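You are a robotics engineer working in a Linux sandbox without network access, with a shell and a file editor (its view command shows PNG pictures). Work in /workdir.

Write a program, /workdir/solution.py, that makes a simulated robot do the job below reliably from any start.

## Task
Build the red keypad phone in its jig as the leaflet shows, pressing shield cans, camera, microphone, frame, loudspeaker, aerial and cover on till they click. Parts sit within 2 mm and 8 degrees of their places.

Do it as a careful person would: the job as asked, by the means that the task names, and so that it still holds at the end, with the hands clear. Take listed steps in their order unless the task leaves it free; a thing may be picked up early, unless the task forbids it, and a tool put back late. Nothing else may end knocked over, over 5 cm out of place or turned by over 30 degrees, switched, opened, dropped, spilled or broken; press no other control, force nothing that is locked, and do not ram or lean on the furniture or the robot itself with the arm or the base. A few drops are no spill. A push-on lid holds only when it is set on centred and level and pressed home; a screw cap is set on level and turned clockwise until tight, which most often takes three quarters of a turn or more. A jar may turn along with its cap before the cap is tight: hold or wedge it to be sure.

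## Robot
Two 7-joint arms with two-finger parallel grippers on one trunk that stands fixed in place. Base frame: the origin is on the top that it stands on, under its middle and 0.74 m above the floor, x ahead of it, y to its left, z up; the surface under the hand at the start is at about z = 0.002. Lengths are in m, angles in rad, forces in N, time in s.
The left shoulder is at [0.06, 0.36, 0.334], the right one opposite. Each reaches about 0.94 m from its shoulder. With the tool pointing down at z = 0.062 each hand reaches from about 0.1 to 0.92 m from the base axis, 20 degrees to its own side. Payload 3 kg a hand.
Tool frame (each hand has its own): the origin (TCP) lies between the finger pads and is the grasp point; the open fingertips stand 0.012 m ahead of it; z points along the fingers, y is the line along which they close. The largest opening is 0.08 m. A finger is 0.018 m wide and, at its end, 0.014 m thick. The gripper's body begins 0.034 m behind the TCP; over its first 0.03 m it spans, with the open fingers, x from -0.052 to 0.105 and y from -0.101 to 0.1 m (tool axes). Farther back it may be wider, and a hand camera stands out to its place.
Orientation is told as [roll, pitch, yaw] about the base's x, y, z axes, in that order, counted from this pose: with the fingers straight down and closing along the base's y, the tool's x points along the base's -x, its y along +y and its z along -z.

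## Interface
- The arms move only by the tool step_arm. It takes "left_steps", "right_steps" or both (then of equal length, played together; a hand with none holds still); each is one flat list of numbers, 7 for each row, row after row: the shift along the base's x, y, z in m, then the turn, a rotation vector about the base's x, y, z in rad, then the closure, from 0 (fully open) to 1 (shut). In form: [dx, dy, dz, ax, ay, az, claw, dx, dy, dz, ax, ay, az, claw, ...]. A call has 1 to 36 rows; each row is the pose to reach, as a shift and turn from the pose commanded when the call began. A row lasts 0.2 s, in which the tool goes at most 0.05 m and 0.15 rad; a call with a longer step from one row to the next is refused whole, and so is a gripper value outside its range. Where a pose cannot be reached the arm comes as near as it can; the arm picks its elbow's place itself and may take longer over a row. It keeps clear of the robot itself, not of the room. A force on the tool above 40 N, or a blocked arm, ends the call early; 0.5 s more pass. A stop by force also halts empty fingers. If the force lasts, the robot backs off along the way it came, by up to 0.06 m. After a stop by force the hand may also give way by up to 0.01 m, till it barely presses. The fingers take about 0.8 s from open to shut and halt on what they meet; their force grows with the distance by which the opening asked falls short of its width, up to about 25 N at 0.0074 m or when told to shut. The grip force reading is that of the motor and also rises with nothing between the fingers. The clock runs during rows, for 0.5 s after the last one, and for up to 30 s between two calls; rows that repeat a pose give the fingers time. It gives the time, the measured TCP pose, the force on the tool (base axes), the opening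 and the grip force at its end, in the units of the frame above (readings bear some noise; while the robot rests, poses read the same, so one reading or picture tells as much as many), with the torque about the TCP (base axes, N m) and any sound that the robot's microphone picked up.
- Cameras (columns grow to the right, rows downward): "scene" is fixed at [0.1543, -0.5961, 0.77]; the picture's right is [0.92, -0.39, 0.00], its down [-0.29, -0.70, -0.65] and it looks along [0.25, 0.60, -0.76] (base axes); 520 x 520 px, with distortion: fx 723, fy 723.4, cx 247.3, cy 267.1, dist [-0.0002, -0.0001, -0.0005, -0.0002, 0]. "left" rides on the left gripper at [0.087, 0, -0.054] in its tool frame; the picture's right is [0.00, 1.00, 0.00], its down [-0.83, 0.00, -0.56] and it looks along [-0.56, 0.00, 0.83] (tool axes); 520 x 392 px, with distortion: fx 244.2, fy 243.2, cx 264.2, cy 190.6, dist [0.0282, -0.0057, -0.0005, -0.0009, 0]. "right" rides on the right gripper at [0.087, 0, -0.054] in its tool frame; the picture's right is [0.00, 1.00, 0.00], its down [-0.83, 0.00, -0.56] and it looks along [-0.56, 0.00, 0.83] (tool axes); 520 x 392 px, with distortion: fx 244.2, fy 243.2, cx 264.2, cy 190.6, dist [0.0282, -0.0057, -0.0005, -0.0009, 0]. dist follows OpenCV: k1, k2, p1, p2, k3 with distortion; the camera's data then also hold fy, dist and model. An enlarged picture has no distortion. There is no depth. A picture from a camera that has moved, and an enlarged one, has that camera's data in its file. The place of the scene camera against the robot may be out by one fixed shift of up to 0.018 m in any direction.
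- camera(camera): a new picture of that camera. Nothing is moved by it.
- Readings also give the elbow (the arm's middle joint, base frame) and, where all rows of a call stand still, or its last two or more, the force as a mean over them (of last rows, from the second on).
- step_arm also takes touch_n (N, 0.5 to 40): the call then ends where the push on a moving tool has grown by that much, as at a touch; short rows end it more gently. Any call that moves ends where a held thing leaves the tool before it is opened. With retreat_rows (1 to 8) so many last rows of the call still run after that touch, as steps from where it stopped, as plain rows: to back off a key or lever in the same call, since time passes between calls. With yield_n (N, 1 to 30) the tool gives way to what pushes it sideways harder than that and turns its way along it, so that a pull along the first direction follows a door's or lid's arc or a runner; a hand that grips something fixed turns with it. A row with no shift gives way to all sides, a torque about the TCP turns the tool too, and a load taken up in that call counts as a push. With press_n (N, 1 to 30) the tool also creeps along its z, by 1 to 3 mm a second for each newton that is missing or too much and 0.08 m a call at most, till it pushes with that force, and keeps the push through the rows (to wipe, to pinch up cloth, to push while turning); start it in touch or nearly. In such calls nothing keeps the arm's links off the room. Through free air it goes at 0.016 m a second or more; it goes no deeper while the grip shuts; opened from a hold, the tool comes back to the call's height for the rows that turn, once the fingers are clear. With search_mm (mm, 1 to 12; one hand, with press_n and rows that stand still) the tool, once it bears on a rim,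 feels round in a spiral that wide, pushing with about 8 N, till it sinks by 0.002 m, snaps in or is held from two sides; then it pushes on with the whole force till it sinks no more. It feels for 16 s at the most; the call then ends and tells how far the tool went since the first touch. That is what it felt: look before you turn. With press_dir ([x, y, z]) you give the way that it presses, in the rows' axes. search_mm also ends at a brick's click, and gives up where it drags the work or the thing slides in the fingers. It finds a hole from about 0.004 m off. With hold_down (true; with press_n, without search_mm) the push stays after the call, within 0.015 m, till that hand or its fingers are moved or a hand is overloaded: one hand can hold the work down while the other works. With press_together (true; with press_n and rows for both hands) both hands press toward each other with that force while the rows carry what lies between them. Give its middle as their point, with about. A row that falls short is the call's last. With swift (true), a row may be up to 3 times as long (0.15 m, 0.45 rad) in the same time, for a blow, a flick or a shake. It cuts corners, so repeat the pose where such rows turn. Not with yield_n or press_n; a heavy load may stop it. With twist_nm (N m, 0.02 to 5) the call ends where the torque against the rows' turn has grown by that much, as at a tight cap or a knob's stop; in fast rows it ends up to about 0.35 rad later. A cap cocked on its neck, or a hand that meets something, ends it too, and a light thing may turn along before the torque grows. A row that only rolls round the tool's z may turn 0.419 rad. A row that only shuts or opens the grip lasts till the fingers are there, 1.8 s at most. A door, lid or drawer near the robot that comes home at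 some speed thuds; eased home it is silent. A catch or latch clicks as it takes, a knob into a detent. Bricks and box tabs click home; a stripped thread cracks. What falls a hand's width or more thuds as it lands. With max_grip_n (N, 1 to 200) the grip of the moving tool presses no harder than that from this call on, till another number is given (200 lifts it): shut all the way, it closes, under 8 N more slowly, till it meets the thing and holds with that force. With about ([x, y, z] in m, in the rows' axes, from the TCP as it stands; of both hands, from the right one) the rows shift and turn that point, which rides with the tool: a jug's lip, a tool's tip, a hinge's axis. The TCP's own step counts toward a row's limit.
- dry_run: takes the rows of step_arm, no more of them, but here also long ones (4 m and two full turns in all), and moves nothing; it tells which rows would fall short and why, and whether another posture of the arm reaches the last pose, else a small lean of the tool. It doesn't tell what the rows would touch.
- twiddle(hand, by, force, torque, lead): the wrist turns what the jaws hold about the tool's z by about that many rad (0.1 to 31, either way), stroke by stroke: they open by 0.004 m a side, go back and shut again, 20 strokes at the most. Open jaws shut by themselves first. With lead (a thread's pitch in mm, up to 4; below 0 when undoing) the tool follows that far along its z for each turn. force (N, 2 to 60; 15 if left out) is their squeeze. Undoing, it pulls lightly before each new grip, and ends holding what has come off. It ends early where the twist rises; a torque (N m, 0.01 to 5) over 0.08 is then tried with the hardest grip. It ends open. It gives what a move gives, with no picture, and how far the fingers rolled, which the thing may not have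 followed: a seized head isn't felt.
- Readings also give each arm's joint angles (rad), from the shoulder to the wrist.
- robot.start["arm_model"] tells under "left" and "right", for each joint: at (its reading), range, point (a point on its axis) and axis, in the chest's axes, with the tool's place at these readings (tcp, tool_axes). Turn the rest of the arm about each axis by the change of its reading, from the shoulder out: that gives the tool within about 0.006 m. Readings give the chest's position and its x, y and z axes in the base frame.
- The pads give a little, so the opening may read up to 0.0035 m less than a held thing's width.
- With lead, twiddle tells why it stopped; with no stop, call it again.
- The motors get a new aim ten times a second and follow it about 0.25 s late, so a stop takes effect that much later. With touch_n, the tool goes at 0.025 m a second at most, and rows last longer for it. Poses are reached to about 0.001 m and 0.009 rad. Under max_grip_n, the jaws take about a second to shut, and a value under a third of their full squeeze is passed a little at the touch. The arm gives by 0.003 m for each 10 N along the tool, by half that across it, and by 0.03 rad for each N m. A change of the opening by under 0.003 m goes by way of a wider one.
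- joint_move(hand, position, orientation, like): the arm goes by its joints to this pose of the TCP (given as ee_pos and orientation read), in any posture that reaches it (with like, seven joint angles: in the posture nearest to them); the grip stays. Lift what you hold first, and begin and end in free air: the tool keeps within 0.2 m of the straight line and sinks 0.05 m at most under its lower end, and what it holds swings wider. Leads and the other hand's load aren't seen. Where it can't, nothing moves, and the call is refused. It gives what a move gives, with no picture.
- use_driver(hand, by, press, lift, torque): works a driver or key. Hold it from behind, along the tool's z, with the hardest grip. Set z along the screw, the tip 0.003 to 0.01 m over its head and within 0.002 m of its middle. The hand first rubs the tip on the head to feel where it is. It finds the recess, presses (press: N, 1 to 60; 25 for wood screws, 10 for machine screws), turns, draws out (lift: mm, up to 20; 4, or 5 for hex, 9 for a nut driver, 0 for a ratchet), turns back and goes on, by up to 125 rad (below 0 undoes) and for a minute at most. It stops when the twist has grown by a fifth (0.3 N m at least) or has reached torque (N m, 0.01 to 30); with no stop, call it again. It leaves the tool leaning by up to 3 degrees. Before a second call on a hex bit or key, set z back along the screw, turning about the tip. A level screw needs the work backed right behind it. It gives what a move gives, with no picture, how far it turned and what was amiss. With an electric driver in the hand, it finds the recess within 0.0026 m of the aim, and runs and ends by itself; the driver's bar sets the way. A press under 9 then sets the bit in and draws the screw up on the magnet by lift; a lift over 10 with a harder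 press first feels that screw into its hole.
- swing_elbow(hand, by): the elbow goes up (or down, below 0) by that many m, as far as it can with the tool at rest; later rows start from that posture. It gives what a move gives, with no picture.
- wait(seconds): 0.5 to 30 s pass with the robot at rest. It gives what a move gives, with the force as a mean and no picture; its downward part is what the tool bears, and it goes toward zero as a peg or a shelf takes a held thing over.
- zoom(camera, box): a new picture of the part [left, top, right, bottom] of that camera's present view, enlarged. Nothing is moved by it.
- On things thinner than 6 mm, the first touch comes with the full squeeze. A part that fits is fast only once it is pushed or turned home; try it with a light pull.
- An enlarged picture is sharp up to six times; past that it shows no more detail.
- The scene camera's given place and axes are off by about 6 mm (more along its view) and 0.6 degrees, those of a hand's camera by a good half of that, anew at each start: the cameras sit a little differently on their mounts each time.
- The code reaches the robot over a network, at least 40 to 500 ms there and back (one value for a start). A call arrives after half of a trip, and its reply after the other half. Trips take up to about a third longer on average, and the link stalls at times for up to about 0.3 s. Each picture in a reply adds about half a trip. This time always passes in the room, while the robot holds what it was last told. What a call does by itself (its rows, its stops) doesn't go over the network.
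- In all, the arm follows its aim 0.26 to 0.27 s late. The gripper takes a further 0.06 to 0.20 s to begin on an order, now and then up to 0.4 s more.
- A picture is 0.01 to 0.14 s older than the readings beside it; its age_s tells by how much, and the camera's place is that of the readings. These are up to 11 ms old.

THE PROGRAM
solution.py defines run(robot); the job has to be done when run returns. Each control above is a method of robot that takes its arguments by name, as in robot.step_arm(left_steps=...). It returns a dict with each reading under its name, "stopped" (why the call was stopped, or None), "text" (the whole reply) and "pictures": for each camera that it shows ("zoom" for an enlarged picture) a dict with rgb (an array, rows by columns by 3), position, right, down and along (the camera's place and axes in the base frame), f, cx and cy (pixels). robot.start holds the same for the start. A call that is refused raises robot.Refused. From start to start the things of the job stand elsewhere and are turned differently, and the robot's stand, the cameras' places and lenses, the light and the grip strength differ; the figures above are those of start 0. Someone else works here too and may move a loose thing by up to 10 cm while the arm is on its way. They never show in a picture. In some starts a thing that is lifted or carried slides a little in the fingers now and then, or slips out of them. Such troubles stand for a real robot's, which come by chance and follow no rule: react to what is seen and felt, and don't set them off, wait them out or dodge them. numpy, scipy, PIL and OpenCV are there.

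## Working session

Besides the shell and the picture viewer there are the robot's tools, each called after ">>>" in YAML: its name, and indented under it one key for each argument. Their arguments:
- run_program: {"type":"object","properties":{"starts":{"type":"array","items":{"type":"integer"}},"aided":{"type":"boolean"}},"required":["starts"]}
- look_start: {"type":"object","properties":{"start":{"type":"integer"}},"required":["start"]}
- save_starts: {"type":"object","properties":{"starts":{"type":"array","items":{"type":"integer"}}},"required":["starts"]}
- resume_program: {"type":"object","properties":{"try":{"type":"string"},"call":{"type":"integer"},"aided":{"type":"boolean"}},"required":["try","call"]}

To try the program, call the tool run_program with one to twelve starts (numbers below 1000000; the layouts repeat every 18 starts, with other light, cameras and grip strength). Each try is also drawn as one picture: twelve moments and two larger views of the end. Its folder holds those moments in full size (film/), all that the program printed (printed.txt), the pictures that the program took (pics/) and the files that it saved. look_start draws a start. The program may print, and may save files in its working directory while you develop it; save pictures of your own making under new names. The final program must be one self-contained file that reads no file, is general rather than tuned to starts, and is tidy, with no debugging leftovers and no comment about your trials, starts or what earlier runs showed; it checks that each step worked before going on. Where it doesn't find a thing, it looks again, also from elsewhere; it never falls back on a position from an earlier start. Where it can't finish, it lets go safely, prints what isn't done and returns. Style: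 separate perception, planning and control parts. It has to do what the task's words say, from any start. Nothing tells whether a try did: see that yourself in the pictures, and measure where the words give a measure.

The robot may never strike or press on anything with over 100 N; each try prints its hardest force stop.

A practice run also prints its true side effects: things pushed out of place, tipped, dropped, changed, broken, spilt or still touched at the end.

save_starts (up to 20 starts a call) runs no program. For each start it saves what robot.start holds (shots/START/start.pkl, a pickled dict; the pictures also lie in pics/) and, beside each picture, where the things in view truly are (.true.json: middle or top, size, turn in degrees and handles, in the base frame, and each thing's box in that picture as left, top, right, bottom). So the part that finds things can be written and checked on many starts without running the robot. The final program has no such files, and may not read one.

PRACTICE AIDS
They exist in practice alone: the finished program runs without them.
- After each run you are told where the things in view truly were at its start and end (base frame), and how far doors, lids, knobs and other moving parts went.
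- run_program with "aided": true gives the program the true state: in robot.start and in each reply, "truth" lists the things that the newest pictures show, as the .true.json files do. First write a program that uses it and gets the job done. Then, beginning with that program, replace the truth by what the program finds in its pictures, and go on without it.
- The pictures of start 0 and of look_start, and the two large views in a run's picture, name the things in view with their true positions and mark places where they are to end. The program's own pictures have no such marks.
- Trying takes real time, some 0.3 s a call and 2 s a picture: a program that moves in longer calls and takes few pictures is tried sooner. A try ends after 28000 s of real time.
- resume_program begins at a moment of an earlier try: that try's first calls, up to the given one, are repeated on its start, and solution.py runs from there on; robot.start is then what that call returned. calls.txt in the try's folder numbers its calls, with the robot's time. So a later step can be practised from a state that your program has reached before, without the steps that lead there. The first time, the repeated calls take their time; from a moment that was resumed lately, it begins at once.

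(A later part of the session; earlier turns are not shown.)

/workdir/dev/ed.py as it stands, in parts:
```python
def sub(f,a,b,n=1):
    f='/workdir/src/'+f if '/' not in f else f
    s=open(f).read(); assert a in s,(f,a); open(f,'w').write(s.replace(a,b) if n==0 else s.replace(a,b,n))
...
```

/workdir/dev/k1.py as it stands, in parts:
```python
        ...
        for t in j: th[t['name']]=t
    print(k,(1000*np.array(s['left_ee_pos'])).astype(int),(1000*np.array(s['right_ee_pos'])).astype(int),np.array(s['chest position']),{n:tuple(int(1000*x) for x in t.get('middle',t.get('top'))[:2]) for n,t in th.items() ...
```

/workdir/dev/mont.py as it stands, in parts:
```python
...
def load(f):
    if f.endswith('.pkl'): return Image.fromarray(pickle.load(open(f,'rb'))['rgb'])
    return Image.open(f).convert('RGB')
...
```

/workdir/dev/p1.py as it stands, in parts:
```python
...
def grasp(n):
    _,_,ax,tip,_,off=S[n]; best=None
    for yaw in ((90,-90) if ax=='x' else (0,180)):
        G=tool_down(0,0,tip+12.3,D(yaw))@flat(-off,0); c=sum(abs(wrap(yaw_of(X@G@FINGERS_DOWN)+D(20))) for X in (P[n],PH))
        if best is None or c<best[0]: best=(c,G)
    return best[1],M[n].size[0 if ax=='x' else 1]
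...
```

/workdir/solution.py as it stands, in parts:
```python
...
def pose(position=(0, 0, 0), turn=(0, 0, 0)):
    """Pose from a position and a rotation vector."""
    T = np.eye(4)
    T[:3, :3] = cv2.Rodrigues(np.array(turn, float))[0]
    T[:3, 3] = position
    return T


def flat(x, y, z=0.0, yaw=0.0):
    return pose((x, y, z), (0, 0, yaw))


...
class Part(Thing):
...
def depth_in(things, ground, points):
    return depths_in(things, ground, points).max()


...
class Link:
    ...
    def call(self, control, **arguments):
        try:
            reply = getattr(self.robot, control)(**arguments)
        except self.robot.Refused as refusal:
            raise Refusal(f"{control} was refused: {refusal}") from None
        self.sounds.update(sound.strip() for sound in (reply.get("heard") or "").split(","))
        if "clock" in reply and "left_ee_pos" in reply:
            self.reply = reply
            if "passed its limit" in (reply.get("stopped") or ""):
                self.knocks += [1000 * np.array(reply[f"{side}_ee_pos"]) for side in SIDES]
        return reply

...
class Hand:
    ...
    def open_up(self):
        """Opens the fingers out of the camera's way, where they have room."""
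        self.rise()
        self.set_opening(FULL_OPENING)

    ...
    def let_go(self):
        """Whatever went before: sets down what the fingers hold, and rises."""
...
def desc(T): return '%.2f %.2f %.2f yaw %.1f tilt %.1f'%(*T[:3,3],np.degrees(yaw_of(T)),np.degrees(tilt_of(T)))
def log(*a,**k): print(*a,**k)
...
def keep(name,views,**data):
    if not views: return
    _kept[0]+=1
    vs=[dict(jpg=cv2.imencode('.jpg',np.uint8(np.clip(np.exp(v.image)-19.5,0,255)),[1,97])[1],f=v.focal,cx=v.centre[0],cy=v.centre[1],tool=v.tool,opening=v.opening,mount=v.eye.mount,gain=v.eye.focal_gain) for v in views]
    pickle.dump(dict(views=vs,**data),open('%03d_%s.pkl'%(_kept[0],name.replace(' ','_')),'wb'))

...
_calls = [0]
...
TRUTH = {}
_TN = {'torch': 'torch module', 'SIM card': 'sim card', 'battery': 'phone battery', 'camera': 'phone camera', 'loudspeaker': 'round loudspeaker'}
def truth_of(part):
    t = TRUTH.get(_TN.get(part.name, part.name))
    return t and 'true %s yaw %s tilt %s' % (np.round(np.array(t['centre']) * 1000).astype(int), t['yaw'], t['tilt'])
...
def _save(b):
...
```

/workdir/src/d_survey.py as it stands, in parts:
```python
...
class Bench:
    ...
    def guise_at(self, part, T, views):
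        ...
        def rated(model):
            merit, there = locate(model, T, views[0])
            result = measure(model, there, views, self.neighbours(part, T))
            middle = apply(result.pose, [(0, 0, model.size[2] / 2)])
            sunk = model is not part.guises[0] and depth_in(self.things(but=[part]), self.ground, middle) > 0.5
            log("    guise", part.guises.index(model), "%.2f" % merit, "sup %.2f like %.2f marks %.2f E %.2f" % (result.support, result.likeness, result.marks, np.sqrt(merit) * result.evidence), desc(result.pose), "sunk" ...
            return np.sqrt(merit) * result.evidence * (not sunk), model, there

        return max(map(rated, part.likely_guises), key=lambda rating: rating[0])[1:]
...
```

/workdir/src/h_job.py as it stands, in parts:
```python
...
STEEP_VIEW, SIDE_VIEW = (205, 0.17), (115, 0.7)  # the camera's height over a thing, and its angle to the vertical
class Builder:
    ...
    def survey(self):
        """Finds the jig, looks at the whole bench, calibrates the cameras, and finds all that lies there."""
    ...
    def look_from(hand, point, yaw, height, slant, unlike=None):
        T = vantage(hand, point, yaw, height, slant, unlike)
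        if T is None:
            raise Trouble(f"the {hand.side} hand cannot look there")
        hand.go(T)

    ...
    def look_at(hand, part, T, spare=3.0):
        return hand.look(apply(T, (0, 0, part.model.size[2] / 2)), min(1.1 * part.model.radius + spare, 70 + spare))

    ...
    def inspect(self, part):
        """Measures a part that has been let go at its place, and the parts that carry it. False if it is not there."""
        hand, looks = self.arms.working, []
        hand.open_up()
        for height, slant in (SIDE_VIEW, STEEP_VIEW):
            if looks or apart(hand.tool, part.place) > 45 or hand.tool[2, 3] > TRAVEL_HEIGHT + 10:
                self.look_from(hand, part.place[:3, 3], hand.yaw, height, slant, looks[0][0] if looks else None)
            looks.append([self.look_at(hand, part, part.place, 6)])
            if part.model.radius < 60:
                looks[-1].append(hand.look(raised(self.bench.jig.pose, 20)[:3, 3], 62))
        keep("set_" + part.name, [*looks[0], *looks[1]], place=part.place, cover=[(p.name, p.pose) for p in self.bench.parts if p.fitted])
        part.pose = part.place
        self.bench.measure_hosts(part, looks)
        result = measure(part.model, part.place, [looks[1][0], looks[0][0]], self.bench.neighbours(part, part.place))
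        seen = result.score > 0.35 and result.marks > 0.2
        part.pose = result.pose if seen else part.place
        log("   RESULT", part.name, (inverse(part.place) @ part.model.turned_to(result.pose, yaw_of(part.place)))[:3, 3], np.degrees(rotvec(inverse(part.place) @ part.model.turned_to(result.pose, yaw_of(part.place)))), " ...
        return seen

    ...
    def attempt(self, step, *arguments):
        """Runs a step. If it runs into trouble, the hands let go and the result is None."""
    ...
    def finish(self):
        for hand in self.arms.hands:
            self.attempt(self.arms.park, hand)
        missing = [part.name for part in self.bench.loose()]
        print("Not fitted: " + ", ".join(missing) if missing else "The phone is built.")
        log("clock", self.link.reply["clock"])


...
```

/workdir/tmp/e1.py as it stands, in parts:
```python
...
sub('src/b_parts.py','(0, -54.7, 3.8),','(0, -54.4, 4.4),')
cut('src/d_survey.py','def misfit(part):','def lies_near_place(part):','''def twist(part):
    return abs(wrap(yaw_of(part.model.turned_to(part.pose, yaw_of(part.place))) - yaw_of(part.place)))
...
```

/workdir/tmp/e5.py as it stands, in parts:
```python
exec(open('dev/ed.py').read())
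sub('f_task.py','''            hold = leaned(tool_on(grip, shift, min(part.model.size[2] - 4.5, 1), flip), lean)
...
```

```bash
cd /workdir && cat dev/ed.py && python - <<'EOF'
exec(open('dev/ed.py').read())
sub('src/d_survey.py','''            return np.sqrt(merit) * result.evidence * (not sunk), model, there
''','''            return np.sqrt(merit) * result.evidence * (1 if model is part.guises[0] else 0.8 * (not sunk)), model, there
''')
sub('src/d_survey.py','''            sunk = model is not part.guises[0] and depth_in(''','''            sunk = depth_in(''')
sub('src/h_job.py','result.marks > 0.2','result.marks > 0.17')
import pickle
for k in range(18):
    s=pickle.load(open(f'shots/{k}/start.pkl','rb')); print(k,s['left_ee_pos'],s['right_ee_pos'])
EOF
cat > dev/x4.py <<'EOF'


class _Up(Exception): pass
LISTS = {0: ['microphone', 'small shield can', 'keypad'], 5: ['earphone jack', 'SIM card', 'circuit board'],
         9: ['loudspeaker', 'torch', 'back cover'], 13: ['camera', 'aerial', 'battery'],
         17: ['earpiece', 'large shield can', 'display'], 11: ['vibration motor', 'inner frame', 'front shell']}
def run(robot):
    here = np.r_[robot.start['left_ee_pos'], robot.start['right_ee_pos']]
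    def d(k):
        s = pickle.load(open(f'/workdir/shots/{k}/start.pkl', 'rb')); return np.abs(np.r_[s['left_ee_pos'], s['right_ee_pos']] - here).sum()
    k = min(LISTS, key=d); log('LAYOUT', k, d(k))
    b = Builder(robot); b.survey()
    tipped = []
    _lay, _carry = Builder.lay, Builder.carry
    def lay(self, part, grasp, held, goal):
        _lay(self, part, grasp, held, goal)
        if grasp.roll_over: tipped.append(part); log('   TIPPED by %.0f' % np.degrees(grasp.roll_over), desc(goal))
    def carry(self, part, grasp, goal):
        if part.face_up: raise _Up()
        _carry(self, part, grasp, goal)
    Builder.lay, Builder.carry = lay, carry
    for p in [p for n in LISTS[k] for p in b.bench.parts if p.name == n]:
        log('==', p.name, 'real %.0f' % (time.time() - _t0))
        guises = p.guises; top = guises[0]
        p.guises = [None, top]; Part.likely_guises, keepprop = property(lambda self: [self.model]), Part.likely_guises
        for _ in range(3):
            b.attempt(b.move, p)
            if p in tipped: break
        p.guises = guises; Part.likely_guises = keepprop
        if p in tipped:
            def photo():
                hand = b.arms.working; hand.open_up()
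                b.look_from(hand, p.pose[:3, 3], hand.yaw, STEEP_VIEW[0], max(STEEP_VIEW[1], top.radius / 260))
                for t in b.link.call('camera', camera=hand.side).get('truth') or []: TRUTH[t['name']] = t
                wide = b.look_at(hand, p, p.pose, 45)
                t = TRUTH.get(_TN.get(p.name, p.name)); log('   LANDED', truth_of(p))
                T = flat(*np.array(t['centre'][:2]) * 1000, 2, np.radians(t['yaw'])) if t else p.pose
                views = [b.look_at(hand, p, T, 8)]
                b.look_from(hand, T[:3, 3], hand.yaw, *SIDE_VIEW, unlike=views[0])
                views.append(b.look_at(hand, p, T, 8))
                keep('back_' + p.name, views + [wide], T=T, truth=t)
            b.attempt(photo); p.handled = True
            _save(b)
            try:
                for _ in range(4):
                    log('  RECOVER', p.name, 'call', _calls[0]); b.attempt(b.move, p)
            except _Up:
                b.arms.working.let_go()
            for t in b.link.call('camera', camera=b.arms.working.side).get('truth') or []: TRUTH[t['name']] = t
            log('  OUTCOME', p.name, 'face_up', p.face_up, truth_of(p))
    b.finish()
EOF
dev/build.sh dev/x4.py; grep -n "likely_guises" solution.py | head
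```

```text
def sub(f,a,b,n=1):
    f='/workdir/src/'+f if '/' not in f else f
    s=open(f).read(); assert a in s,(f,a); open(f,'w').write(s.replace(a,b) if n==0 else s.replace(a,b,n))
def cut(f,a,b,new):
    f='/workdir/src/'+f if '/' not in f else f
    s=open(f).read(); i=s.index(a); j=len(s) if b is None else s.index(b,i); open(f,'w').write(s[:i]+new+s[j:])
0 [0.5237, 0.3333, 0.269] [0.546, -0.1425, 0.2639]
1 [0.5612, 0.1778, 0.3391] [0.5879, -0.2769, 0.2807]
2 [0.4553, 0.5217, 0.3493] [0.5412, 0.0339, 0.2982]
3 [0.5193, 0.2141, 0.291] [0.5324, -0.2604, 0.3115]
4 [0.4176, 0.4687, 0.2913] [0.5687, 0.0982, 0.2477]
5 [0.6079, 0.2387, 0.3457] [0.523, -0.2869, 0.3243]
6 [0.5763, 0.1884, 0.2446] [0.5878, -0.2687, 0.2581]
7 [0.4315, 0.4749, 0.3494] [0.6239, 0.0797, 0.2742]
8 [0.6361, 0.2871, 0.2882] [0.4768, -0.2334, 0.2794]
9 [0.4801, 0.2215, 0.2953] [0.5202, -0.2071, 0.2633]
10 [0.5315, 0.1752, 0.3064] [0.5937, -0.3101, 0.2917]
11 [0.5546, 0.2762, 0.3095] [0.5662, -0.1362, 0.2894]
12 [0.3811, 0.4829, 0.3031] [0.6079, 0.0564, 0.2877]
13 [0.5902, 0.2464, 0.281] [0.6189, -0.2918, 0.2487]
14 [0.6056, 0.1896, 0.2447] [0.6225, -0.3027, 0.312]
15 [0.5683, 0.295, 0.273] [0.6192, -0.2266, 0.335]
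16 [0.4875, 0.3142, 0.3005] [0.5576, -0.12, 0.2651]
17 [0.6132, 0.295, 0.3459] [0.5623, -0.2019, 0.2739]
455:    def likely_guises(self):
1142:        leads = [(score / 2 ** sum(apart(T, miss) < 12 for miss in part.misses), T) for model in part.likely_guises
1162:        return max(map(rated, part.likely_guises), key=lambda rating: rating[0])[1:]
2534:        merit, T = max((locate(model, thought, views[0]) for model in part.likely_guises), key=lambda lead: lead[0])
2545:            model, T = self.bench.guise_at(part, T, views) if len(part.likely_guises) > 1 else (part.model, T)
3005:        p.guises = [None, top]; Part.likely_guises, keepprop = property(lambda self: [self.model]), Part.likely_guises
3009:        p.guises = guises; Part.likely_guises = keepprop
```

>>> run_program:
  starts: [0,5,9,13,17,11]
  aided: true

```text
start 0: the program ran to its end; ended at 570 s after 427 calls; force stops 0; side effects: none; picture: runs/062_start0/film.png
truly, at the start (base frame, m): front shell middle [0.536, 0.316, 0.006], turned -115.0 degrees; keypad middle [0.234, 0.167, 0.015], turned -111.0 degrees; display middle [0.267, 0.24, 0.015], turned -118.0 degrees; earpiece middle [0.33, -0.062, 0.015], turned -91.0 degrees; circuit board middle [0.3, 0.315, 0.015], turned -112.0 degrees; vibration motor middle [0.282, -0.153, 0.015], turned -91.0 degrees; earphone jack middle [0.281, -0.197, 0.016], turned -91.0 degrees; torch module middle [0.236, -0.058, 0.016], turned -91.0 degrees; sim card middle [0.233, -0.184, 0.013], turned -91.0 degrees; phone battery middle [0.421, -0.309, 0.006], turned 176.0 degrees; large shield can middle [0.353, -0.278, 0.003], turned -134.0 degrees; small shield can middle [0.328, -0.156, 0.012], turned -91.0 degrees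; phone camera middle [0.327, -0.198, 0.016], turned -91.0 degrees; microphone middle [0.284, -0.057, 0.014], turned -91.0 degrees; inner frame middle [0.44, 0.156, 0.005], turned -2.0 degrees; round loudspeaker middle [0.283, -0.103, 0.016], turned -91.0 degrees
truly, at the end (base frame, m): front shell middle [0.536, 0.316, 0.006], turned -115.0 degrees; keypad middle [0.45, 0.02, 0.004], turned 0.0 degrees; display middle [0.267, 0.24, 0.015], turned -118.0 degrees; earpiece middle [0.33, -0.062, 0.015], turned -91.0 degrees; circuit board middle [0.3, 0.315, 0.015], turned -112.0 degrees; vibration motor middle [0.282, -0.153, 0.015], turned -91.0 degrees; earphone jack middle [0.281, -0.197, 0.016], turned -91.0 degrees; torch module middle [0.236, -0.058, 0.016], turned -91.0 degrees; sim card middle [0.233, -0.184, 0.013], turned -91.0 degrees; phone battery middle [0.421, -0.309, 0.006], turned 176.0 degrees; large shield can middle [0.353, -0.278, 0.003], turned -134.0 degrees; small shield can middle [0.438, -0.204, 0.003], turned -2.0 degrees; phone camera middle [0.327, -0.198, 0.016], turned -91.0 degrees; microphone middle [0.344, 0.18, 0.006], turned 69.0 degrees; inner frame middle [0.44, 0.156, 0.005], turned -2.0 degrees; round loudspeaker middle [0.283, -0.103, 0.016], turned -91.0 degrees
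9 tilt 0.4 sup 0.93 like 1.00 | true [ 438 -204    3] yaw -2.0 tilt 0
  plan small shield can 438.15 -203.84 2.00 yaw -2.0 tilt 0.0 direct ('left', 1, 'cost 0.3 open 18 turn 0', '0.00 0.00 12.70 yaw 0.0 tilt 0.0')
  OUTCOME small shield can face_up True true [ 438 -204    3] yaw -2.0 tilt 0
== keypad real 501
  plan keypad 233.82 166.88 13.10 yaw -111.4 tilt 0.0 aside ('right', 0, 'cost 3.0 open 55 turn 0', '0.00 0.00 12.60 yaw 90.0 tilt 0.0')
   steep 0.75 -0.43 -0.03 -0.00 yaw 0.1 tilt 0.0
   found guise 1 234.01 167.31 12.71 yaw -111.3 tilt 0.2 sup 0.90 like 0.87 | true [234 167  15] yaw -111.0 tilt 0
  plan keypad 233.74 167.46 13.10 yaw -111.3 tilt 0.0 aside ('right', 0, 'cost 1.5 open 55 turn 0', '0.00 0.00 12.60 yaw 90.0 tilt 0.0')
   before grip [ 0.25  0.56 -0.15] sup 0.84 F -1.3
   held [-0.28  0.24  0.07] [-0.2  -0.3  -0.24] sup 0.80 w 49.30
    low 1 floor 36
   held [-0.01 -0.15  0.13] [0.25 0.05 0.06] sup 0.86 w 49.30
   release at [ 0.   -0.    0.13] F -0.2
  plan keypad 450.29 19.96 2.19 yaw -0.4 tilt 0.0 aside ('right', 1, 'cost 1.6 open 53 turn 0', '0.00 0.00 12.53 yaw 0.0 tilt 0.0')
   steep 0.83 0.26 -0.33 -0.00 yaw 0.0 tilt 0.0
   found guise 1 450.66 19.47 1.63 yaw -0.4 tilt 0.5 sup 0.87 like 0.99 | true [450  19   4] yaw 0.0 tilt 0
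  plan keypad 450.31 19.30 2.00 yaw -0.4 tilt 0.0 aside ('right', 1, 'cost 1.5 open 53 turn 0', '0.00 0.00 12.60 yaw 0.0 tilt 0.0')
   before grip [0.28 0.13 0.1 ] sup 0.88 F 0.5
   held [ 0.07 -0.39  0.51] [-0.88 -0.   -0.06] sup 0.85 w 46.40
   held [ 0.   -0.01 -0.  ] [-0.01 -0.01 -0.02] sup 0.86 w 46.40
   release at [ 0.   -0.    1.01] F 0.3
  plan keypad 450.43 19.89 3.36 yaw -0.4 tilt 0.0 aside ('right', 1, 'cost 1.6 open 53 turn 0', '0.00 0.00 12.50 yaw 0.0 tilt 0.0')
   steep 0.81 -0.47 0.34 -0.00 yaw 0.0 tilt 0.0
   found guise 1 450.17 20.06 2.07 yaw -0.4 tilt 0.2 sup 0.89 like 1.00 | true [450  20   4] yaw 0.0 tilt 0
  plan keypad 450.21 19.91 2.00 yaw -0.4 tilt 0.0 aside ('right', 1, 'cost 1.5 open 53 turn 0', '0.00 0.00 12.60 yaw 0.0 tilt 0.0')
   before grip [0.11 0.04 0.06] sup 0.88 F 0.9
   held [ 0.12  0.31 -0.04] [ 0.02  0.05 -0.06] sup 0.84 w 46.30
   held [-0.02  0.01 -0.  ] [-0.03  0.02  0.01] sup 0.86 w 46.30
   release at [ 0.   -0.    0.22] F -0.7
Not fitted: front shell, earpiece, display, keypad, circuit board, small shield can, large shield can, microphone, camera, inner frame, aerial, vibration motor, loudspeaker, SIM card, torch, earphone jack, battery, back cover
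clock 569.5

start 5: the program ran to its end; ended at 639 s after 430 calls; force stops 0; side effects: none; picture: runs/062_start5/film.png
truly, at the start (base frame, m): front shell middle [0.429, 0.303, 0.006], turned 15.0 degrees; keypad middle [0.242, 0.151, 0.015], turned -78.0 degrees; display middle [0.23, 0.23, 0.015], turned -85.0 degrees; earpiece middle [0.33, -0.128, 0.015], turned -88.0 degrees; circuit board middle [0.218, 0.311, 0.015], turned -79.0 degrees; vibration motor middle [0.288, -0.222, 0.015], turned -88.0 degrees; earphone jack middle [0.289, -0.265, 0.016], turned -88.0 degrees; torch module middle [0.236, -0.13, 0.016], turned -88.0 degrees; sim card middle [0.241, -0.256, 0.013], turned -88.0 degrees; phone battery middle [0.43, -0.266, 0.006], turned -170.0 degrees; large shield can middle [0.318, 0.12, 0.006], turned -166.0 degrees; small shield can middle [0.334, -0.222, 0.012], turned -88.0 degrees; phone camera middle [0.335, -0.264, 0.016], turned -88.0 degrees; microphone middle [0.284, -0.126, 0.014], turned -88.0 degrees; inner frame middle [0.44, 0.125, 0.005], turned -19.0 degrees; round loudspeaker middle [0.286, -0.172, 0.016], turned -88.0 degrees
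truly, at the end (base frame, m): front shell middle [0.429, 0.303, 0.006], turned 15.0 degrees; keypad middle [0.242, 0.151, 0.015], turned -78.0 degrees; display middle [0.23, 0.23, 0.015], turned -85.0 degrees; earpiece middle [0.33, -0.128, 0.015], turned -88.0 degrees; circuit board middle [0.56, 0.322, 0.004], turned 97.0 degrees; vibration motor middle [0.288, -0.222, 0.015], turned -88.0 degrees; earphone jack middle [0.371, 0.149, 0.005], turned 165.0 degrees; torch module middle [0.236, -0.13, 0.016], turned -88.0 degrees; sim card middle [0.364, 0.173, 0.002], turned -73.0 degrees; phone battery middle [0.43, -0.266, 0.006], turned -170.0 degrees; large shield can middle [0.318, 0.12, 0.006], turned -166.0 degrees; small shield can middle [0.334, -0.222, 0.012], turned -88.0 degrees; phone camera middle [0.335, -0.264, 0.016], turned -88.0 degrees; microphone middle [0.284, -0.126, 0.014], turned -88.0 degrees; inner frame middle [0.44, 0.125, 0.005], turned -19.0 degrees; round loudspeaker middle [0.286, -0.172, 0.016], turned -88.0 degrees
e 0.81 | true [223 312  15] yaw -79.0 tilt 0
  plan circuit board 223.31 312.22 13.10 yaw -79.7 tilt 0.0 aside ('left', 0, 'cost 22.4 open 55 turn 0', '-0.00 -1.79 14.29 yaw -90.0 tilt 22.0')
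   before grip [-0.13 -0.46  0.21] sup 0.79 F 0.0
   held [-0.44 -0.03  0.29] [ 0.07  1.06 -0.04] sup 0.79 w 49.30
    low 6 floor 81
   held [ 0.01  0.1  -0.01] [ 0.02  0.08 -0.01] sup 0.79 w 49.30
   release at [-0.05 50.64 61.92] F 0.3
   TIPPED by 102 540.00 320.00 2.00 yaw -79.7 tilt 0.0
   LANDED true [542 321   4] yaw -81.0 tilt 180
  RECOVER circuit board call 382
  plan circuit board 540.00 320.00 2.00 yaw -79.7 tilt 0.0 direct ('left', 0, 'cost 1.4 open 55 turn 0', '0.00 0.00 12.20 yaw -90.0 tilt 0.0')
   steep 0.64 -0.94 2.48 -0.00 yaw -1.6 tilt 0.0
    guise 0 0.11 sup 0.27 like 0.92 marks 0.03 E 0.04 541.52 321.26 3.46 yaw -81.2 tilt 0.2 
    guise 1 0.64 sup 0.90 like 0.96 marks 0.35 E 0.59 541.52 321.27 0.84 yaw 98.8 tilt 0.2 
   found guise 1 541.52 321.27 0.84 yaw 98.8 tilt 0.2 sup 0.90 like 0.96 | true [542 321   4] yaw -81.0 tilt 180
  plan circuit board 541.51 321.27 0.83 yaw 98.8 tilt 0.0 aside ('left', 0, 'cost 19.2 open 55 turn 0', '-0.00 -1.79 16.21 yaw -90.0 tilt 22.0')
   before grip [ 1.18 -0.79  0.04] sup 0.47 F -0.5
   held [-0.77 -0.3   1.32] [-0.07  0.16  0.08] sup 0.85 w 49.40
    low None floor 81
    low None floor 81
   held [-0.01 -0.05 -0.18] [ 0.03 -0.17 -0.13] sup 0.86 w 49.40
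   release at [-0.09 53.16 62.56] F -0.2
   TIPPED by 102 555.00 320.00 2.00 yaw -81.2 tilt 0.0
  RECOVER circuit board call 413
  plan circuit board 555.00 320.00 2.00 yaw -81.2 tilt 0.0 aside ('left', 0, 'cost 15.1 open 55 turn 0', '0.00 1.79 15.04 yaw 90.0 tilt 22.0')
   steep 0.61 -1.15 5.95 0.00 yaw 178.5 tilt 0.0
    guise 0 0.61 sup 0.89 like 0.90 marks 0.89 E 0.87 560.67 321.93 2.13 yaw 97.3 tilt 0.1 
    guise 1 0.44 sup 0.89 like 0.78 marks 0.35 E 0.39 560.63 321.96 -0.63 yaw -82.7 tilt 0.4 sunk
   found guise 0 560.67 321.93 2.13 yaw 97.3 tilt 0.1 sup 0.89 like 0.90 | true [560 322   4] yaw 97.0 tilt 0
  plan circuit board 560.70 321.84 2.00 yaw 97.3 tilt 0.0 direct ('left', 0, 'cost 1.7 open 55 turn 0', '0.00 0.00 12.20 yaw -90.0 tilt 0.0')
  OUTCOME circuit board face_up True true [560 322   4] yaw 97.0 tilt 0
Not fitted: front shell, earpiece, display, keypad, circuit board, small shield can, large shield can, microphone, camera, inner frame, aerial, vibration motor, loudspeaker, SIM card, torch, earphone jack, battery, back cover
clock 639.3

start 9: the program ran to its end; ended at 545 s after 325 calls; force stops 3, the hardest at 40 N; side effects: none; picture: runs/062_start9/film.png
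truly, at the start (base frame, m): front shell middle [0.509, 0.274, 0.006], turned 5.0 degrees; keypad middle [0.323, 0.146, 0.015], turned -73.0 degrees; display middle [0.304, 0.224, 0.015], turned -80.0 degrees; earpiece middle [0.227, -0.076, 0.015], turned -54.0 degrees; circuit board middle [0.284, 0.303, 0.015], turned -74.0 degrees; vibration motor middle [0.243, -0.177, 0.015], turned -54.0 degrees; earphone jack middle [0.269, -0.213, 0.016], turned -54.0 degrees; torch module middle [0.149, -0.129, 0.016], turned -54.0 degrees; sim card middle [0.223, -0.231, 0.013], turned -54.0 degrees; phone battery middle [0.394, -0.245, 0.006], turned 41.0 degrees; large shield can middle [0.496, 0.057, 0.01], turned -57.0 degrees; small shield can middle [0.282, -0.152, 0.012], turned -54.0 degrees; phone camera middle [0.306, -0.186, 0.016], turned -54.0 degrees; inner frame middle [0.485, 0.099, 0.005], turned -5.0 degrees; round loudspeaker middle [0.214, -0.137, 0.016], turned -54.0 degrees; aerial middle [0.186, -0.179, 0.015], turned -54.0 degrees
truly, at the end (base frame, m): front shell middle [0.501, 0.37, 0.006], turned 5.0 degrees; keypad middle [0.323, 0.146, 0.015], turned -73.0 degrees; display middle [0.304, 0.224, 0.015], turned -80.0 degrees; earpiece middle [0.227, -0.076, 0.015], turned -54.0 degrees; circuit board middle [0.284, 0.303, 0.015], turned -74.0 degrees; vibration motor middle [0.243, -0.177, 0.015], turned -54.0 degrees; earphone jack middle [0.269, -0.213, 0.016], turned -54.0 degrees; torch module middle [0.578, 0.278, 0.005], turned -159.0 degrees; sim card middle [0.223, -0.231, 0.013], turned -54.0 degrees; phone battery middle [0.394, -0.245, 0.006], turned 41.0 degrees; large shield can middle [0.48, 0.067, 0.008], turned -33.0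 degrees; small shield can middle [0.282, -0.152, 0.012], turned -54.0 degrees; phone camera middle [0.306, -0.186, 0.016], turned -54.0 degrees; inner frame middle [0.485, 0.101, 0.005], turned -5.0 degrees; round loudspeaker middle [0.368, -0.132, 0.005], turned 36.0 degrees; aerial middle [0.186, -0.179, 0.015], turned -54.0 degrees
t 0.0
   neighbour inner frame 0.00 0.00 0.00 0.00 yaw 0.0 tilt 0.0
   found guise 1 421.10 -35.34 2.19 yaw -18.4 tilt 0.4 sup 0.87 like 0.96 | None
  plan back cover 420.99 -35.68 2.00 yaw -18.5 tilt 0.0 aside ('left', 0, 'cost 8.5 open 59 turn 0', '0.00 0.00 22.05 yaw -90.0 tilt 0.0')
      stopped stopped (left hand): the force on the tool passed its limit at 40 N (the readings are from after the stop); the commanded pose is now the measured one at call 294 joint_move
stopped (left hand): the force on the tool passed its limit at 40 N (the readings are from after the stop); the commanded pose is now the measured one
  plan back cover 420.99 -35.68 2.00 yaw -18.5 tilt 0.0 aside ('right', 0, 'cost 10.0 open 59 turn 0', '0.00 0.00 22.05 yaw 90.0 tilt 0.0')
   steep 0.80 0.21 0.31 -0.00 yaw 0.2 tilt 0.0
   neighbour inner frame 0.52 1.59 1.47 -0.00 yaw 1.0 tilt 0.0
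   found guise 1 421.30 -35.37 1.94 yaw -18.2 tilt 0.2 sup 0.90 like 0.99 | None
  plan back cover 421.26 -35.28 2.00 yaw -18.2 tilt 0.0 aside ('right', 0, 'cost 8.5 open 59 turn 0', '0.00 0.00 22.05 yaw 90.0 tilt 0.0')
      stopped stopped (right hand): the force on the tool passed its limit at 40 N (the readings are from after the stop); the commanded pose is now the measured one at call 308 joint_move
stopped (right hand): the force on the tool passed its limit at 40 N (the readings are from after the stop); the commanded pose is now the measured one
  plan back cover 421.26 -35.28 2.00 yaw -18.2 tilt 0.0 aside ('right', 0, 'cost 11.8 open 60 turn 0', '-0.00 -45.30 14.48 yaw 90.0 tilt 15.0')
   steep 0.79 -0.24 -0.06 0.00 yaw -0.0 tilt 0.0
   neighbour inner frame 0.53 -0.29 0.16 -0.00 yaw -0.0 tilt 0.0
   found guise 1 421.16 -35.24 1.85 yaw -18.2 tilt 0.5 sup 0.91 like 0.99 | None
  plan back cover 421.16 -35.33 2.00 yaw -18.2 tilt 0.0 aside ('right', 0, 'cost 11.8 open 60 turn 0', '-0.00 -45.30 14.48 yaw 90.0 tilt 15.0')
      stopped stopped (right hand): the force on the tool passed its limit at 40 N (the readings are from after the stop); the commanded pose is now the measured one at call 321 joint_move
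stopped (right hand): the force on the tool passed its limit at 40 N (the readings are from after the stop); the commanded pose is now the measured one
Not fitted: front shell, earpiece, display, keypad, circuit board, small shield can, large shield can, microphone, camera, inner frame, aerial, vibration motor, loudspeaker, SIM card, torch, earphone jack, battery, back cover
clock 544.5

start 13: the program ran to its end; ended at 818 s after 519 calls; force stops 0; side effects: none; picture: runs/062_start13/film.png
truly, at the start (base frame, m): front shell middle [0.489, 0.365, 0.006], turned 156.0 degrees; keypad middle [0.203, 0.137, 0.015], turned -120.0 degrees; display middle [0.246, 0.205, 0.015], turned -127.0 degrees; earpiece middle [0.35, -0.109, 0.015], turned -91.0 degrees; circuit board middle [0.29, 0.274, 0.015], turned -121.0 degrees; vibration motor middle [0.302, -0.2, 0.015], turned -91.0 degrees; earphone jack middle [0.301, -0.244, 0.016], turned -91.0 degrees; torch module middle [0.257, -0.105, 0.016], turned -91.0 degrees; sim card middle [0.253, -0.231, 0.013], turned -91.0 degrees; phone battery middle [0.118, -0.194, 0.004], turned 137.0 degrees; large shield can middle [0.482, -0.211, 0.003], turned 73.0 degrees; small shield can middle [0.348, -0.203, 0.012], turned -91.0 degrees; phone camera middle [0.347, -0.245, 0.016], turned -91.0 degrees; inner frame middle [0.454, 0.171, 0.005], turned -156.0 degrees; round loudspeaker middle [0.303, -0.15, 0.016], turned -91.0 degrees; aerial middle [0.255, -0.167, 0.015], turned -91.0 degrees
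truly, at the end (base frame, m): front shell middle [0.489, 0.365, 0.006], turned 156.0 degrees; keypad middle [0.203, 0.137, 0.015], turned -120.0 degrees; display middle [0.246, 0.205, 0.015], turned -127.0 degrees; earpiece middle [0.35, -0.109, 0.015], turned -91.0 degrees; circuit board middle [0.29, 0.274, 0.015], turned -121.0 degrees; vibration motor middle [0.302, -0.2, 0.015], turned -91.0 degrees; earphone jack middle [0.301, -0.244, 0.016], turned -91.0 degrees; torch module middle [0.257, -0.105, 0.016], turned -91.0 degrees; sim card middle [0.253, -0.231, 0.013], turned -91.0 degrees; phone battery middle [0.598, 0.322, 0.006], turned 10.0 degrees; large shield can middle [0.482, -0.211, 0.003], turned 73.0 degrees; small shield can middle [0.348, -0.203, 0.012], turned -91.0 degrees; inner frame middle [0.454, 0.171, 0.005], turned -156.0 degrees; round loudspeaker middle [0.303, -0.15, 0.016], turned -91.0 degrees; aerial middle [0.419, -0.228, 0.022], turned 89.0 degrees; back cover middle [0.481, -0.076, 0.008], turned -1.0 degrees
.09 yaw -89.5 tilt 1.0 sup 0.72 like 0.89 | true [375 125   6] yaw -90.0 tilt 0
  plan battery 375.24 124.03 2.00 yaw -90.0 tilt 0.0 aside ('right', 1, 'cost 11.0 open 60 turn 0', '0.07 0.00 15.37 yaw 0.0 tilt 29.0')
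   before grip [0.94 0.07 0.36] sup 0.74 F -0.4
   held [-1.41  0.58  0.36] [-0.03  0.13 -0.05] sup 0.84 w 54.50
    low 11 floor 51
   held [ 0.13 -0.04 -0.06] [ 0.13 -0.06  0.1 ] sup 0.79 w 54.50
   release at [-19.39   0.49  59.82] F -0.9
   TIPPED by 109 570.00 290.00 2.00 yaw 180.0 tilt 0.0
   LANDED true [556 290   6] yaw 0.0 tilt 180
  RECOVER battery call 454
  plan battery 570.00 290.00 2.00 yaw 180.0 tilt 0.0 direct ('left', 0, 'cost 1.9 open 45 turn 0', '0.00 0.00 15.60 yaw 90.0 tilt 0.0')
   steep 0.65 14.21 -0.19 -0.00 yaw -179.9 tilt 0.0
    guise 0 0.23 sup 0.53 like 0.88 marks 0.29 E 0.17 555.78 290.10 2.11 yaw 0.3 tilt 0.8 
    guise 1 0.68 sup 0.74 like 0.97 marks 0.35 E 0.50 555.82 290.08 1.52 yaw 0.1 tilt 0.9 
   found guise 1 555.82 290.08 1.52 yaw 0.1 tilt 0.9 sup 0.74 like 0.97 | true [556 290   6] yaw 0.0 tilt 180
  plan battery 555.81 290.46 2.00 yaw 0.0 tilt 0.0 aside ('left', 1, 'cost 14.7 open 60 turn 0', '1.79 0.00 15.04 yaw 0.0 tilt 22.0')
   before grip [ 1.02 -0.74 -0.01] sup 0.88 F 0.0
   held [ 0.2   0.57 -0.01] [-0.02 -0.29  0.03] sup 0.90 w 54.50
    low None floor 50
    low None floor 50
refused
refused
refused
   held [ 0.33  0.01 -0.11] [0.07 0.26 0.1 ] sup 0.89 w 54.50
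   release at [-19.58  -0.11  67.26] F -0.1
   TIPPED by 109 615.00 320.00 2.00 yaw -180.0 tilt 0.0
  RECOVER battery call 505
  plan battery 615.00 320.00 2.00 yaw -180.0 tilt 0.0 aside ('left', 1, 'cost 15.4 open 60 turn 0', '-1.79 0.00 15.04 yaw 180.0 tilt 22.0')
   steep 0.56 16.72 -2.35 0.00 yaw -170.0 tilt 0.0
    guise 0 0.56 sup 0.83 like 0.94 marks 0.94 E 0.84 598.20 322.17 2.17 yaw 10.1 tilt 0.7 
    guise 1 0.42 sup 0.79 like 0.81 marks 0.35 E 0.36 598.50 322.01 1.64 yaw -169.2 tilt 0.7 
   found guise 0 598.20 322.17 2.17 yaw 10.1 tilt 0.7 sup 0.83 like 0.94 | true [598 322   6] yaw 10.0 tilt 0
  plan battery 598.54 322.07 2.00 yaw 10.0 tilt 0.0 direct ('left', 0, 'cost 0.3 open 45 turn 0', '0.00 0.00 15.60 yaw -90.0 tilt 0.0')
  OUTCOME battery face_up True true [598 322   6] yaw 10.0 tilt 0
Not fitted: front shell, earpiece, display, keypad, circuit board, small shield can, large shield can, microphone, camera, inner frame, aerial, vibration motor, loudspeaker, SIM card, torch, earphone jack, battery, back cover
clock 818.1

start 17: the program ran to its end; ended at 727 s after 490 calls; force stops 0; side effects: none; picture: runs/062_start17/film.png
truly, at the start (base frame, m): front shell middle [0.481, 0.342, 0.006], turned -144.0 degrees; keypad middle [0.271, 0.149, 0.015], turned -79.0 degrees; display middle [0.261, 0.228, 0.015], turned -86.0 degrees; earpiece middle [0.319, -0.127, 0.015], turned -85.0 degrees; circuit board middle [0.249, 0.309, 0.015], turned -80.0 degrees; vibration motor middle [0.281, -0.223, 0.015], turned -85.0 degrees; earphone jack middle [0.285, -0.267, 0.016], turned -85.0 degrees; torch module middle [0.225, -0.133, 0.016], turned -85.0 degrees; sim card middle [0.236, -0.259, 0.013], turned -85.0 degrees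; phone battery middle [0.414, -0.266, 0.006], turned 103.0 degrees; large shield can middle [0.397, -0.163, 0.003], turned 35.0 degrees; small shield can middle [0.327, -0.221, 0.012], turned -85.0 degrees; phone camera middle [0.331, -0.263, 0.016], turned -85.0 degrees; inner frame middle [0.426, 0.106, 0.005], turned 8.0 degrees; round loudspeaker middle [0.277, -0.173, 0.016], turned -85.0 degrees; aerial middle [0.231, -0.195, 0.015], turned -85.0 degrees
truly, at the end (base frame, m): front shell middle [0.481, 0.342, 0.006], turned -144.0 degrees; keypad middle [0.271, 0.149, 0.015], turned -79.0 degrees; display middle [0.64, 0.289, 0.004], turned -176.0 degrees; earpiece middle [0.472, 0.2, 0.004], turned 112.0 degrees; circuit board middle [0.249, 0.309, 0.015], turned -80.0 degrees; vibration motor middle [0.281, -0.223, 0.015], turned -85.0 degrees; torch module middle [0.225, -0.133, 0.016], turned -85.0 degrees; phone battery middle [0.414, -0.266, 0.006], turned 103.0 degrees; large shield can middle [0.447, 0.243, 0.003], turned -144.0 degrees; small shield can middle [0.327, -0.221, 0.012], turned -85.0 degrees; phone camera middle [0.331, -0.263, 0.016], turned -85.0 degrees; inner frame middle [0.414, 0.104, 0.005], turned 10.0 degrees; round loudspeaker middle [0.277, -0.173, 0.016], turned -85.0 degrees; aerial middle [0.231, -0.195, 0.015], turned -85.0 degrees; back cover middle [0.451, -0.086, 0.008], turned 0.0 degrees; microscope head middle [0.315, -0.735, 0.054], turned -6.0 degrees
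0.58 -0.09  0.22] [-0.12 -0.16  0.03] sup 0.78 w 58.20
    low None floor 44
    low None floor 44
refused
refused
refused
solution.py:2253: UserWarning: Gimbal lock detected. Setting third angle to zero since it is not possible to uniquely determine all angles.
  return splits and self.follow((self.joints + goal) / 2, None, splits - 1) and self.follow(goal, T, splits - 1)
   held [ 0.92 -0.01  0.05] [ 0.22  0.2  -0.28] sup 0.74 w 58.20
   release at [20.82 -0.17 66.86] F 0.1
   TIPPED by 98 645.00 290.00 2.00 yaw 3.9 tilt 0.0
   LANDED true [640 290   4] yaw -176.0 tilt 180
  RECOVER display call 435
  plan display 645.00 290.00 2.00 yaw 3.9 tilt 0.0 direct ('left', 1, 'cost 1.3 open 64 turn 0', '0.00 0.00 13.00 yaw 0.0 tilt 0.0')
   steep 0.64 -5.06 0.34 -0.00 yaw -0.1 tilt 0.0
    guise 0 0.00 sup 0.46 like 0.31 marks 0.06 E 0.00 640.04 289.94 2.44 yaw 3.7 tilt 0.2 
    guise 1 0.64 sup 0.82 like 0.95 marks 0.93 E 0.89 639.99 289.92 1.86 yaw 3.7 tilt 0.4 
   found guise 1 639.99 289.92 1.86 yaw 3.7 tilt 0.4 sup 0.82 like 0.95 | true [640 290   4] yaw -176.0 tilt 180
  plan display 639.81 289.88 2.00 yaw 3.8 tilt 0.0 aside ('left', 1, 'cost 18.3 open 64 turn 0', '1.79 0.00 15.04 yaw 0.0 tilt 22.0')
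   before grip [-0.66  0.15 -0.13] sup 0.85 F 0.3
   held [ 0.19 -0.36 -0.02] [-0.06 -0.26 -0.05] sup 0.79 w 58.00
    low None floor 40
    low 8 floor 40
   held [-0.14  0.01  0.  ] [ 0.03 -0.12 -0.19] sup 0.76 w 58.00
   release at [-19.27   0.11  62.46] F -1.0
   TIPPED by 104 645.00 290.00 2.00 yaw -176.2 tilt 0.0
  RECOVER display call 477
  plan display 645.00 290.00 2.00 yaw -176.2 tilt 0.0 aside ('left', 1, 'cost 18.3 open 64 turn 0', '-1.79 0.00 15.04 yaw 180.0 tilt 22.0')
   steep 0.66 4.42 0.82 0.00 yaw 0.1 tilt 0.0
    guise 0 0.66 sup 0.82 like 0.96 marks 0.82 E 0.85 640.48 288.92 2.37 yaw -176.2 tilt 0.5 
    guise 1 0.08 sup 0.50 like 0.44 marks 0.03 E 0.03 640.37 288.91 1.74 yaw -176.1 tilt 0.5 
   found guise 0 640.48 288.92 2.37 yaw -176.2 tilt 0.5 sup 0.82 like 0.96 | true [640 289   4] yaw -176.0 tilt 0
  plan display 640.77 288.88 2.00 yaw -176.1 tilt 0.0 direct ('left', 1, 'cost 2.5 open 64 turn 0', '0.00 0.00 13.00 yaw 180.0 tilt 0.0')
  OUTCOME display face_up True true [640 289   4] yaw -176.0 tilt 0
Not fitted: front shell, earpiece, display, keypad, circuit board, small shield can, large shield can, microphone, camera, inner frame, aerial, vibration motor, loudspeaker, SIM card, torch, earphone jack, battery, back cover
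clock 727.3

start 11: the program ran to its end; ended at 1407 s after 1197 calls; force stops 0; side effects: none; picture: runs/062_start11/film.png
truly, at the start (base frame, m): front shell middle [0.484, 0.356, 0.006], turned -133.0 degrees; keypad middle [0.239, 0.184, 0.015], turned -103.0 degrees; display middle [0.261, 0.26, 0.015], turned -110.0 degrees; earpiece middle [0.318, -0.105, 0.015], turned -112.0 degrees; circuit board middle [0.284, 0.339, 0.015], turned -104.0 degrees; vibration motor middle [0.24, -0.172, 0.015], turned -112.0 degrees; earphone jack middle [0.224, -0.213, 0.016], turned -112.0 degrees; torch module middle [0.232, -0.067, 0.016], turned -112.0 degrees; phone battery middle [0.416, -0.224, 0.006], turned 123.0 degrees; large shield can middle [0.356, 0.06, 0.013], turned 72.0 degrees; small shield can middle [0.282, -0.192, 0.012], turned -112.0 degrees; phone camera middle [0.266, -0.231, 0.016], turned -112.0 degrees; microphone middle [0.277, -0.084, 0.014], turned -112.0 degrees; inner frame middle [0.427, 0.101, 0.005], turned 8.0 degrees; round loudspeaker middle [0.259, -0.126, 0.016], turned -112.0 degrees; aerial middle [0.208, -0.125, 0.015], turned -112.0 degrees
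truly, at the end (base frame, m): front shell middle [0.437, 0.313, 0.006], turned 176.0 degrees; keypad middle [0.239, 0.184, 0.015], turned -103.0 degrees; display middle [0.261, 0.26, 0.015], turned -110.0 degrees; earpiece middle [0.318, -0.105, 0.015], turned -112.0 degrees; circuit board middle [0.284, 0.339, 0.015], turned -104.0 degrees; vibration motor middle [0.41, -0.189, 0.007], turned -85.0 degrees; earphone jack middle [0.224, -0.213, 0.016], turned -112.0 degrees; torch module middle [0.232, -0.067, 0.016], turned -112.0 degrees; sim card middle [0.184, -0.184, 0.013], turned -112.0 degrees; phone battery middle [0.416, -0.224, 0.006], turned 123.0 degrees; large shield can middle [0.356, 0.06, 0.013], turned 72.0 degrees; small shield can middle [0.282, -0.192, 0.012], turned -112.0 degrees; phone camera middle [0.266, -0.231, 0.016], turned -112.0 degrees; microphone middle [0.277, -0.084, 0.014], turned -112.0 degrees; inner frame middle [0.45, 0.124, 0.005], turned 7.0 degrees; round loudspeaker middle [0.259, -0.126, 0.016], turned -112.0 degrees
| true [314 305  18] yaw 78.0 tilt 16
  plan front shell 314.03 305.83 9.06 yaw 77.6 tilt 3.6 aside ('left', 0, 'cost 13.1 open 59 turn 0', '0.00 0.07 19.54 yaw 90.0 tilt 29.0')
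   before grip [-0.01  0.65  0.05] sup 0.52 F -0.4
   held [ 2.49  3.03 -0.07] [ 0.04  0.13 -1.78] sup 0.46 w 53.40
    low None floor 84
    low 8 floor 84
   held [-1.02 -0.08  1.59] [ 0.   -0.25  0.82] sup 0.45 w 53.20
   release at [  1.01 -56.25  65.66] F 0.1
   TIPPED by 103 420.00 305.00 2.00 yaw 167.6 tilt 0.0
   LANDED true [432 303   6] yaw 177.0 tilt 180
  RECOVER front shell call 1139
  plan front shell 420.00 305.00 2.00 yaw 167.6 tilt 0.0 direct ('left', 0, 'cost 0.5 open 59 turn 0', '0.00 0.00 13.80 yaw 90.0 tilt 0.0')
   steep 0.66 -12.53 -0.63 0.00 yaw -171.4 tilt 0.0
    guise 0 0.28 sup 0.38 like 0.93 marks 0.74 E 0.24 432.03 302.87 7.97 yaw -3.8 tilt 3.3 
    guise 1 0.66 sup 0.87 like 0.91 marks 0.79 E 0.82 432.22 303.03 3.00 yaw -3.8 tilt 0.3 
   found guise 1 432.22 303.03 3.00 yaw -3.8 tilt 0.3 sup 0.87 like 0.91 | true [432 303   6] yaw 177.0 tilt 180
  plan front shell 432.01 302.38 2.00 yaw -3.8 tilt 0.0 aside ('left', 0, 'cost 8.7 open 59 turn 0', '-0.00 -0.07 15.37 yaw -90.0 tilt 29.0')
   before grip [-0.63 -1.33  0.13] sup 0.56 F 0.2
   held [1.01 2.22 0.54] [ 0.1  -0.1  -0.19] sup 0.68 w 53.90
    low None floor 86
    low None floor 86
   held [ 0.1  -0.16  0.09] [-0.14 -0.04  0.09] sup 0.85 w 53.90
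   release at [ 0.03 56.19 64.89] F -0.4
   TIPPED by 103 435.00 305.00 2.00 yaw -3.8 tilt 0.0
  RECOVER front shell call 1185
  plan front shell 435.00 305.00 2.00 yaw -3.8 tilt 0.0 aside ('left', 0, 'cost 8.6 open 59 turn 0', '-0.00 -0.07 15.37 yaw -90.0 tilt 29.0')
   steep 0.54 1.27 8.19 0.00 yaw 179.8 tilt 0.0
    guise 0 0.53 sup 0.80 like 0.95 marks 0.90 E 0.78 436.71 313.21 2.02 yaw 176.0 tilt 0.4 
    guise 1 0.40 sup 0.77 like 0.88 marks 0.89 E 0.60 436.48 312.79 -4.57 yaw 176.0 tilt 1.3 sunk
   found guise 0 436.71 313.21 2.02 yaw 176.0 tilt 0.4 sup 0.80 like 0.95 | true [437 313   6] yaw 176.0 tilt 0
  plan front shell 436.62 313.26 2.00 yaw 175.9 tilt 0.0 direct ('left', 0, 'cost 0.4 open 59 turn 0', '0.00 0.00 13.80 yaw 90.0 tilt 0.0')
  OUTCOME front shell face_up True true [437 313   6] yaw 176.0 tilt 0
Not fitted: front shell, earpiece, display, keypad, circuit board, small shield can, large shield can, microphone, camera, inner frame, aerial, vibration motor, loudspeaker, SIM card, torch, earphone jack, battery, back cover
clock 1406.5
```

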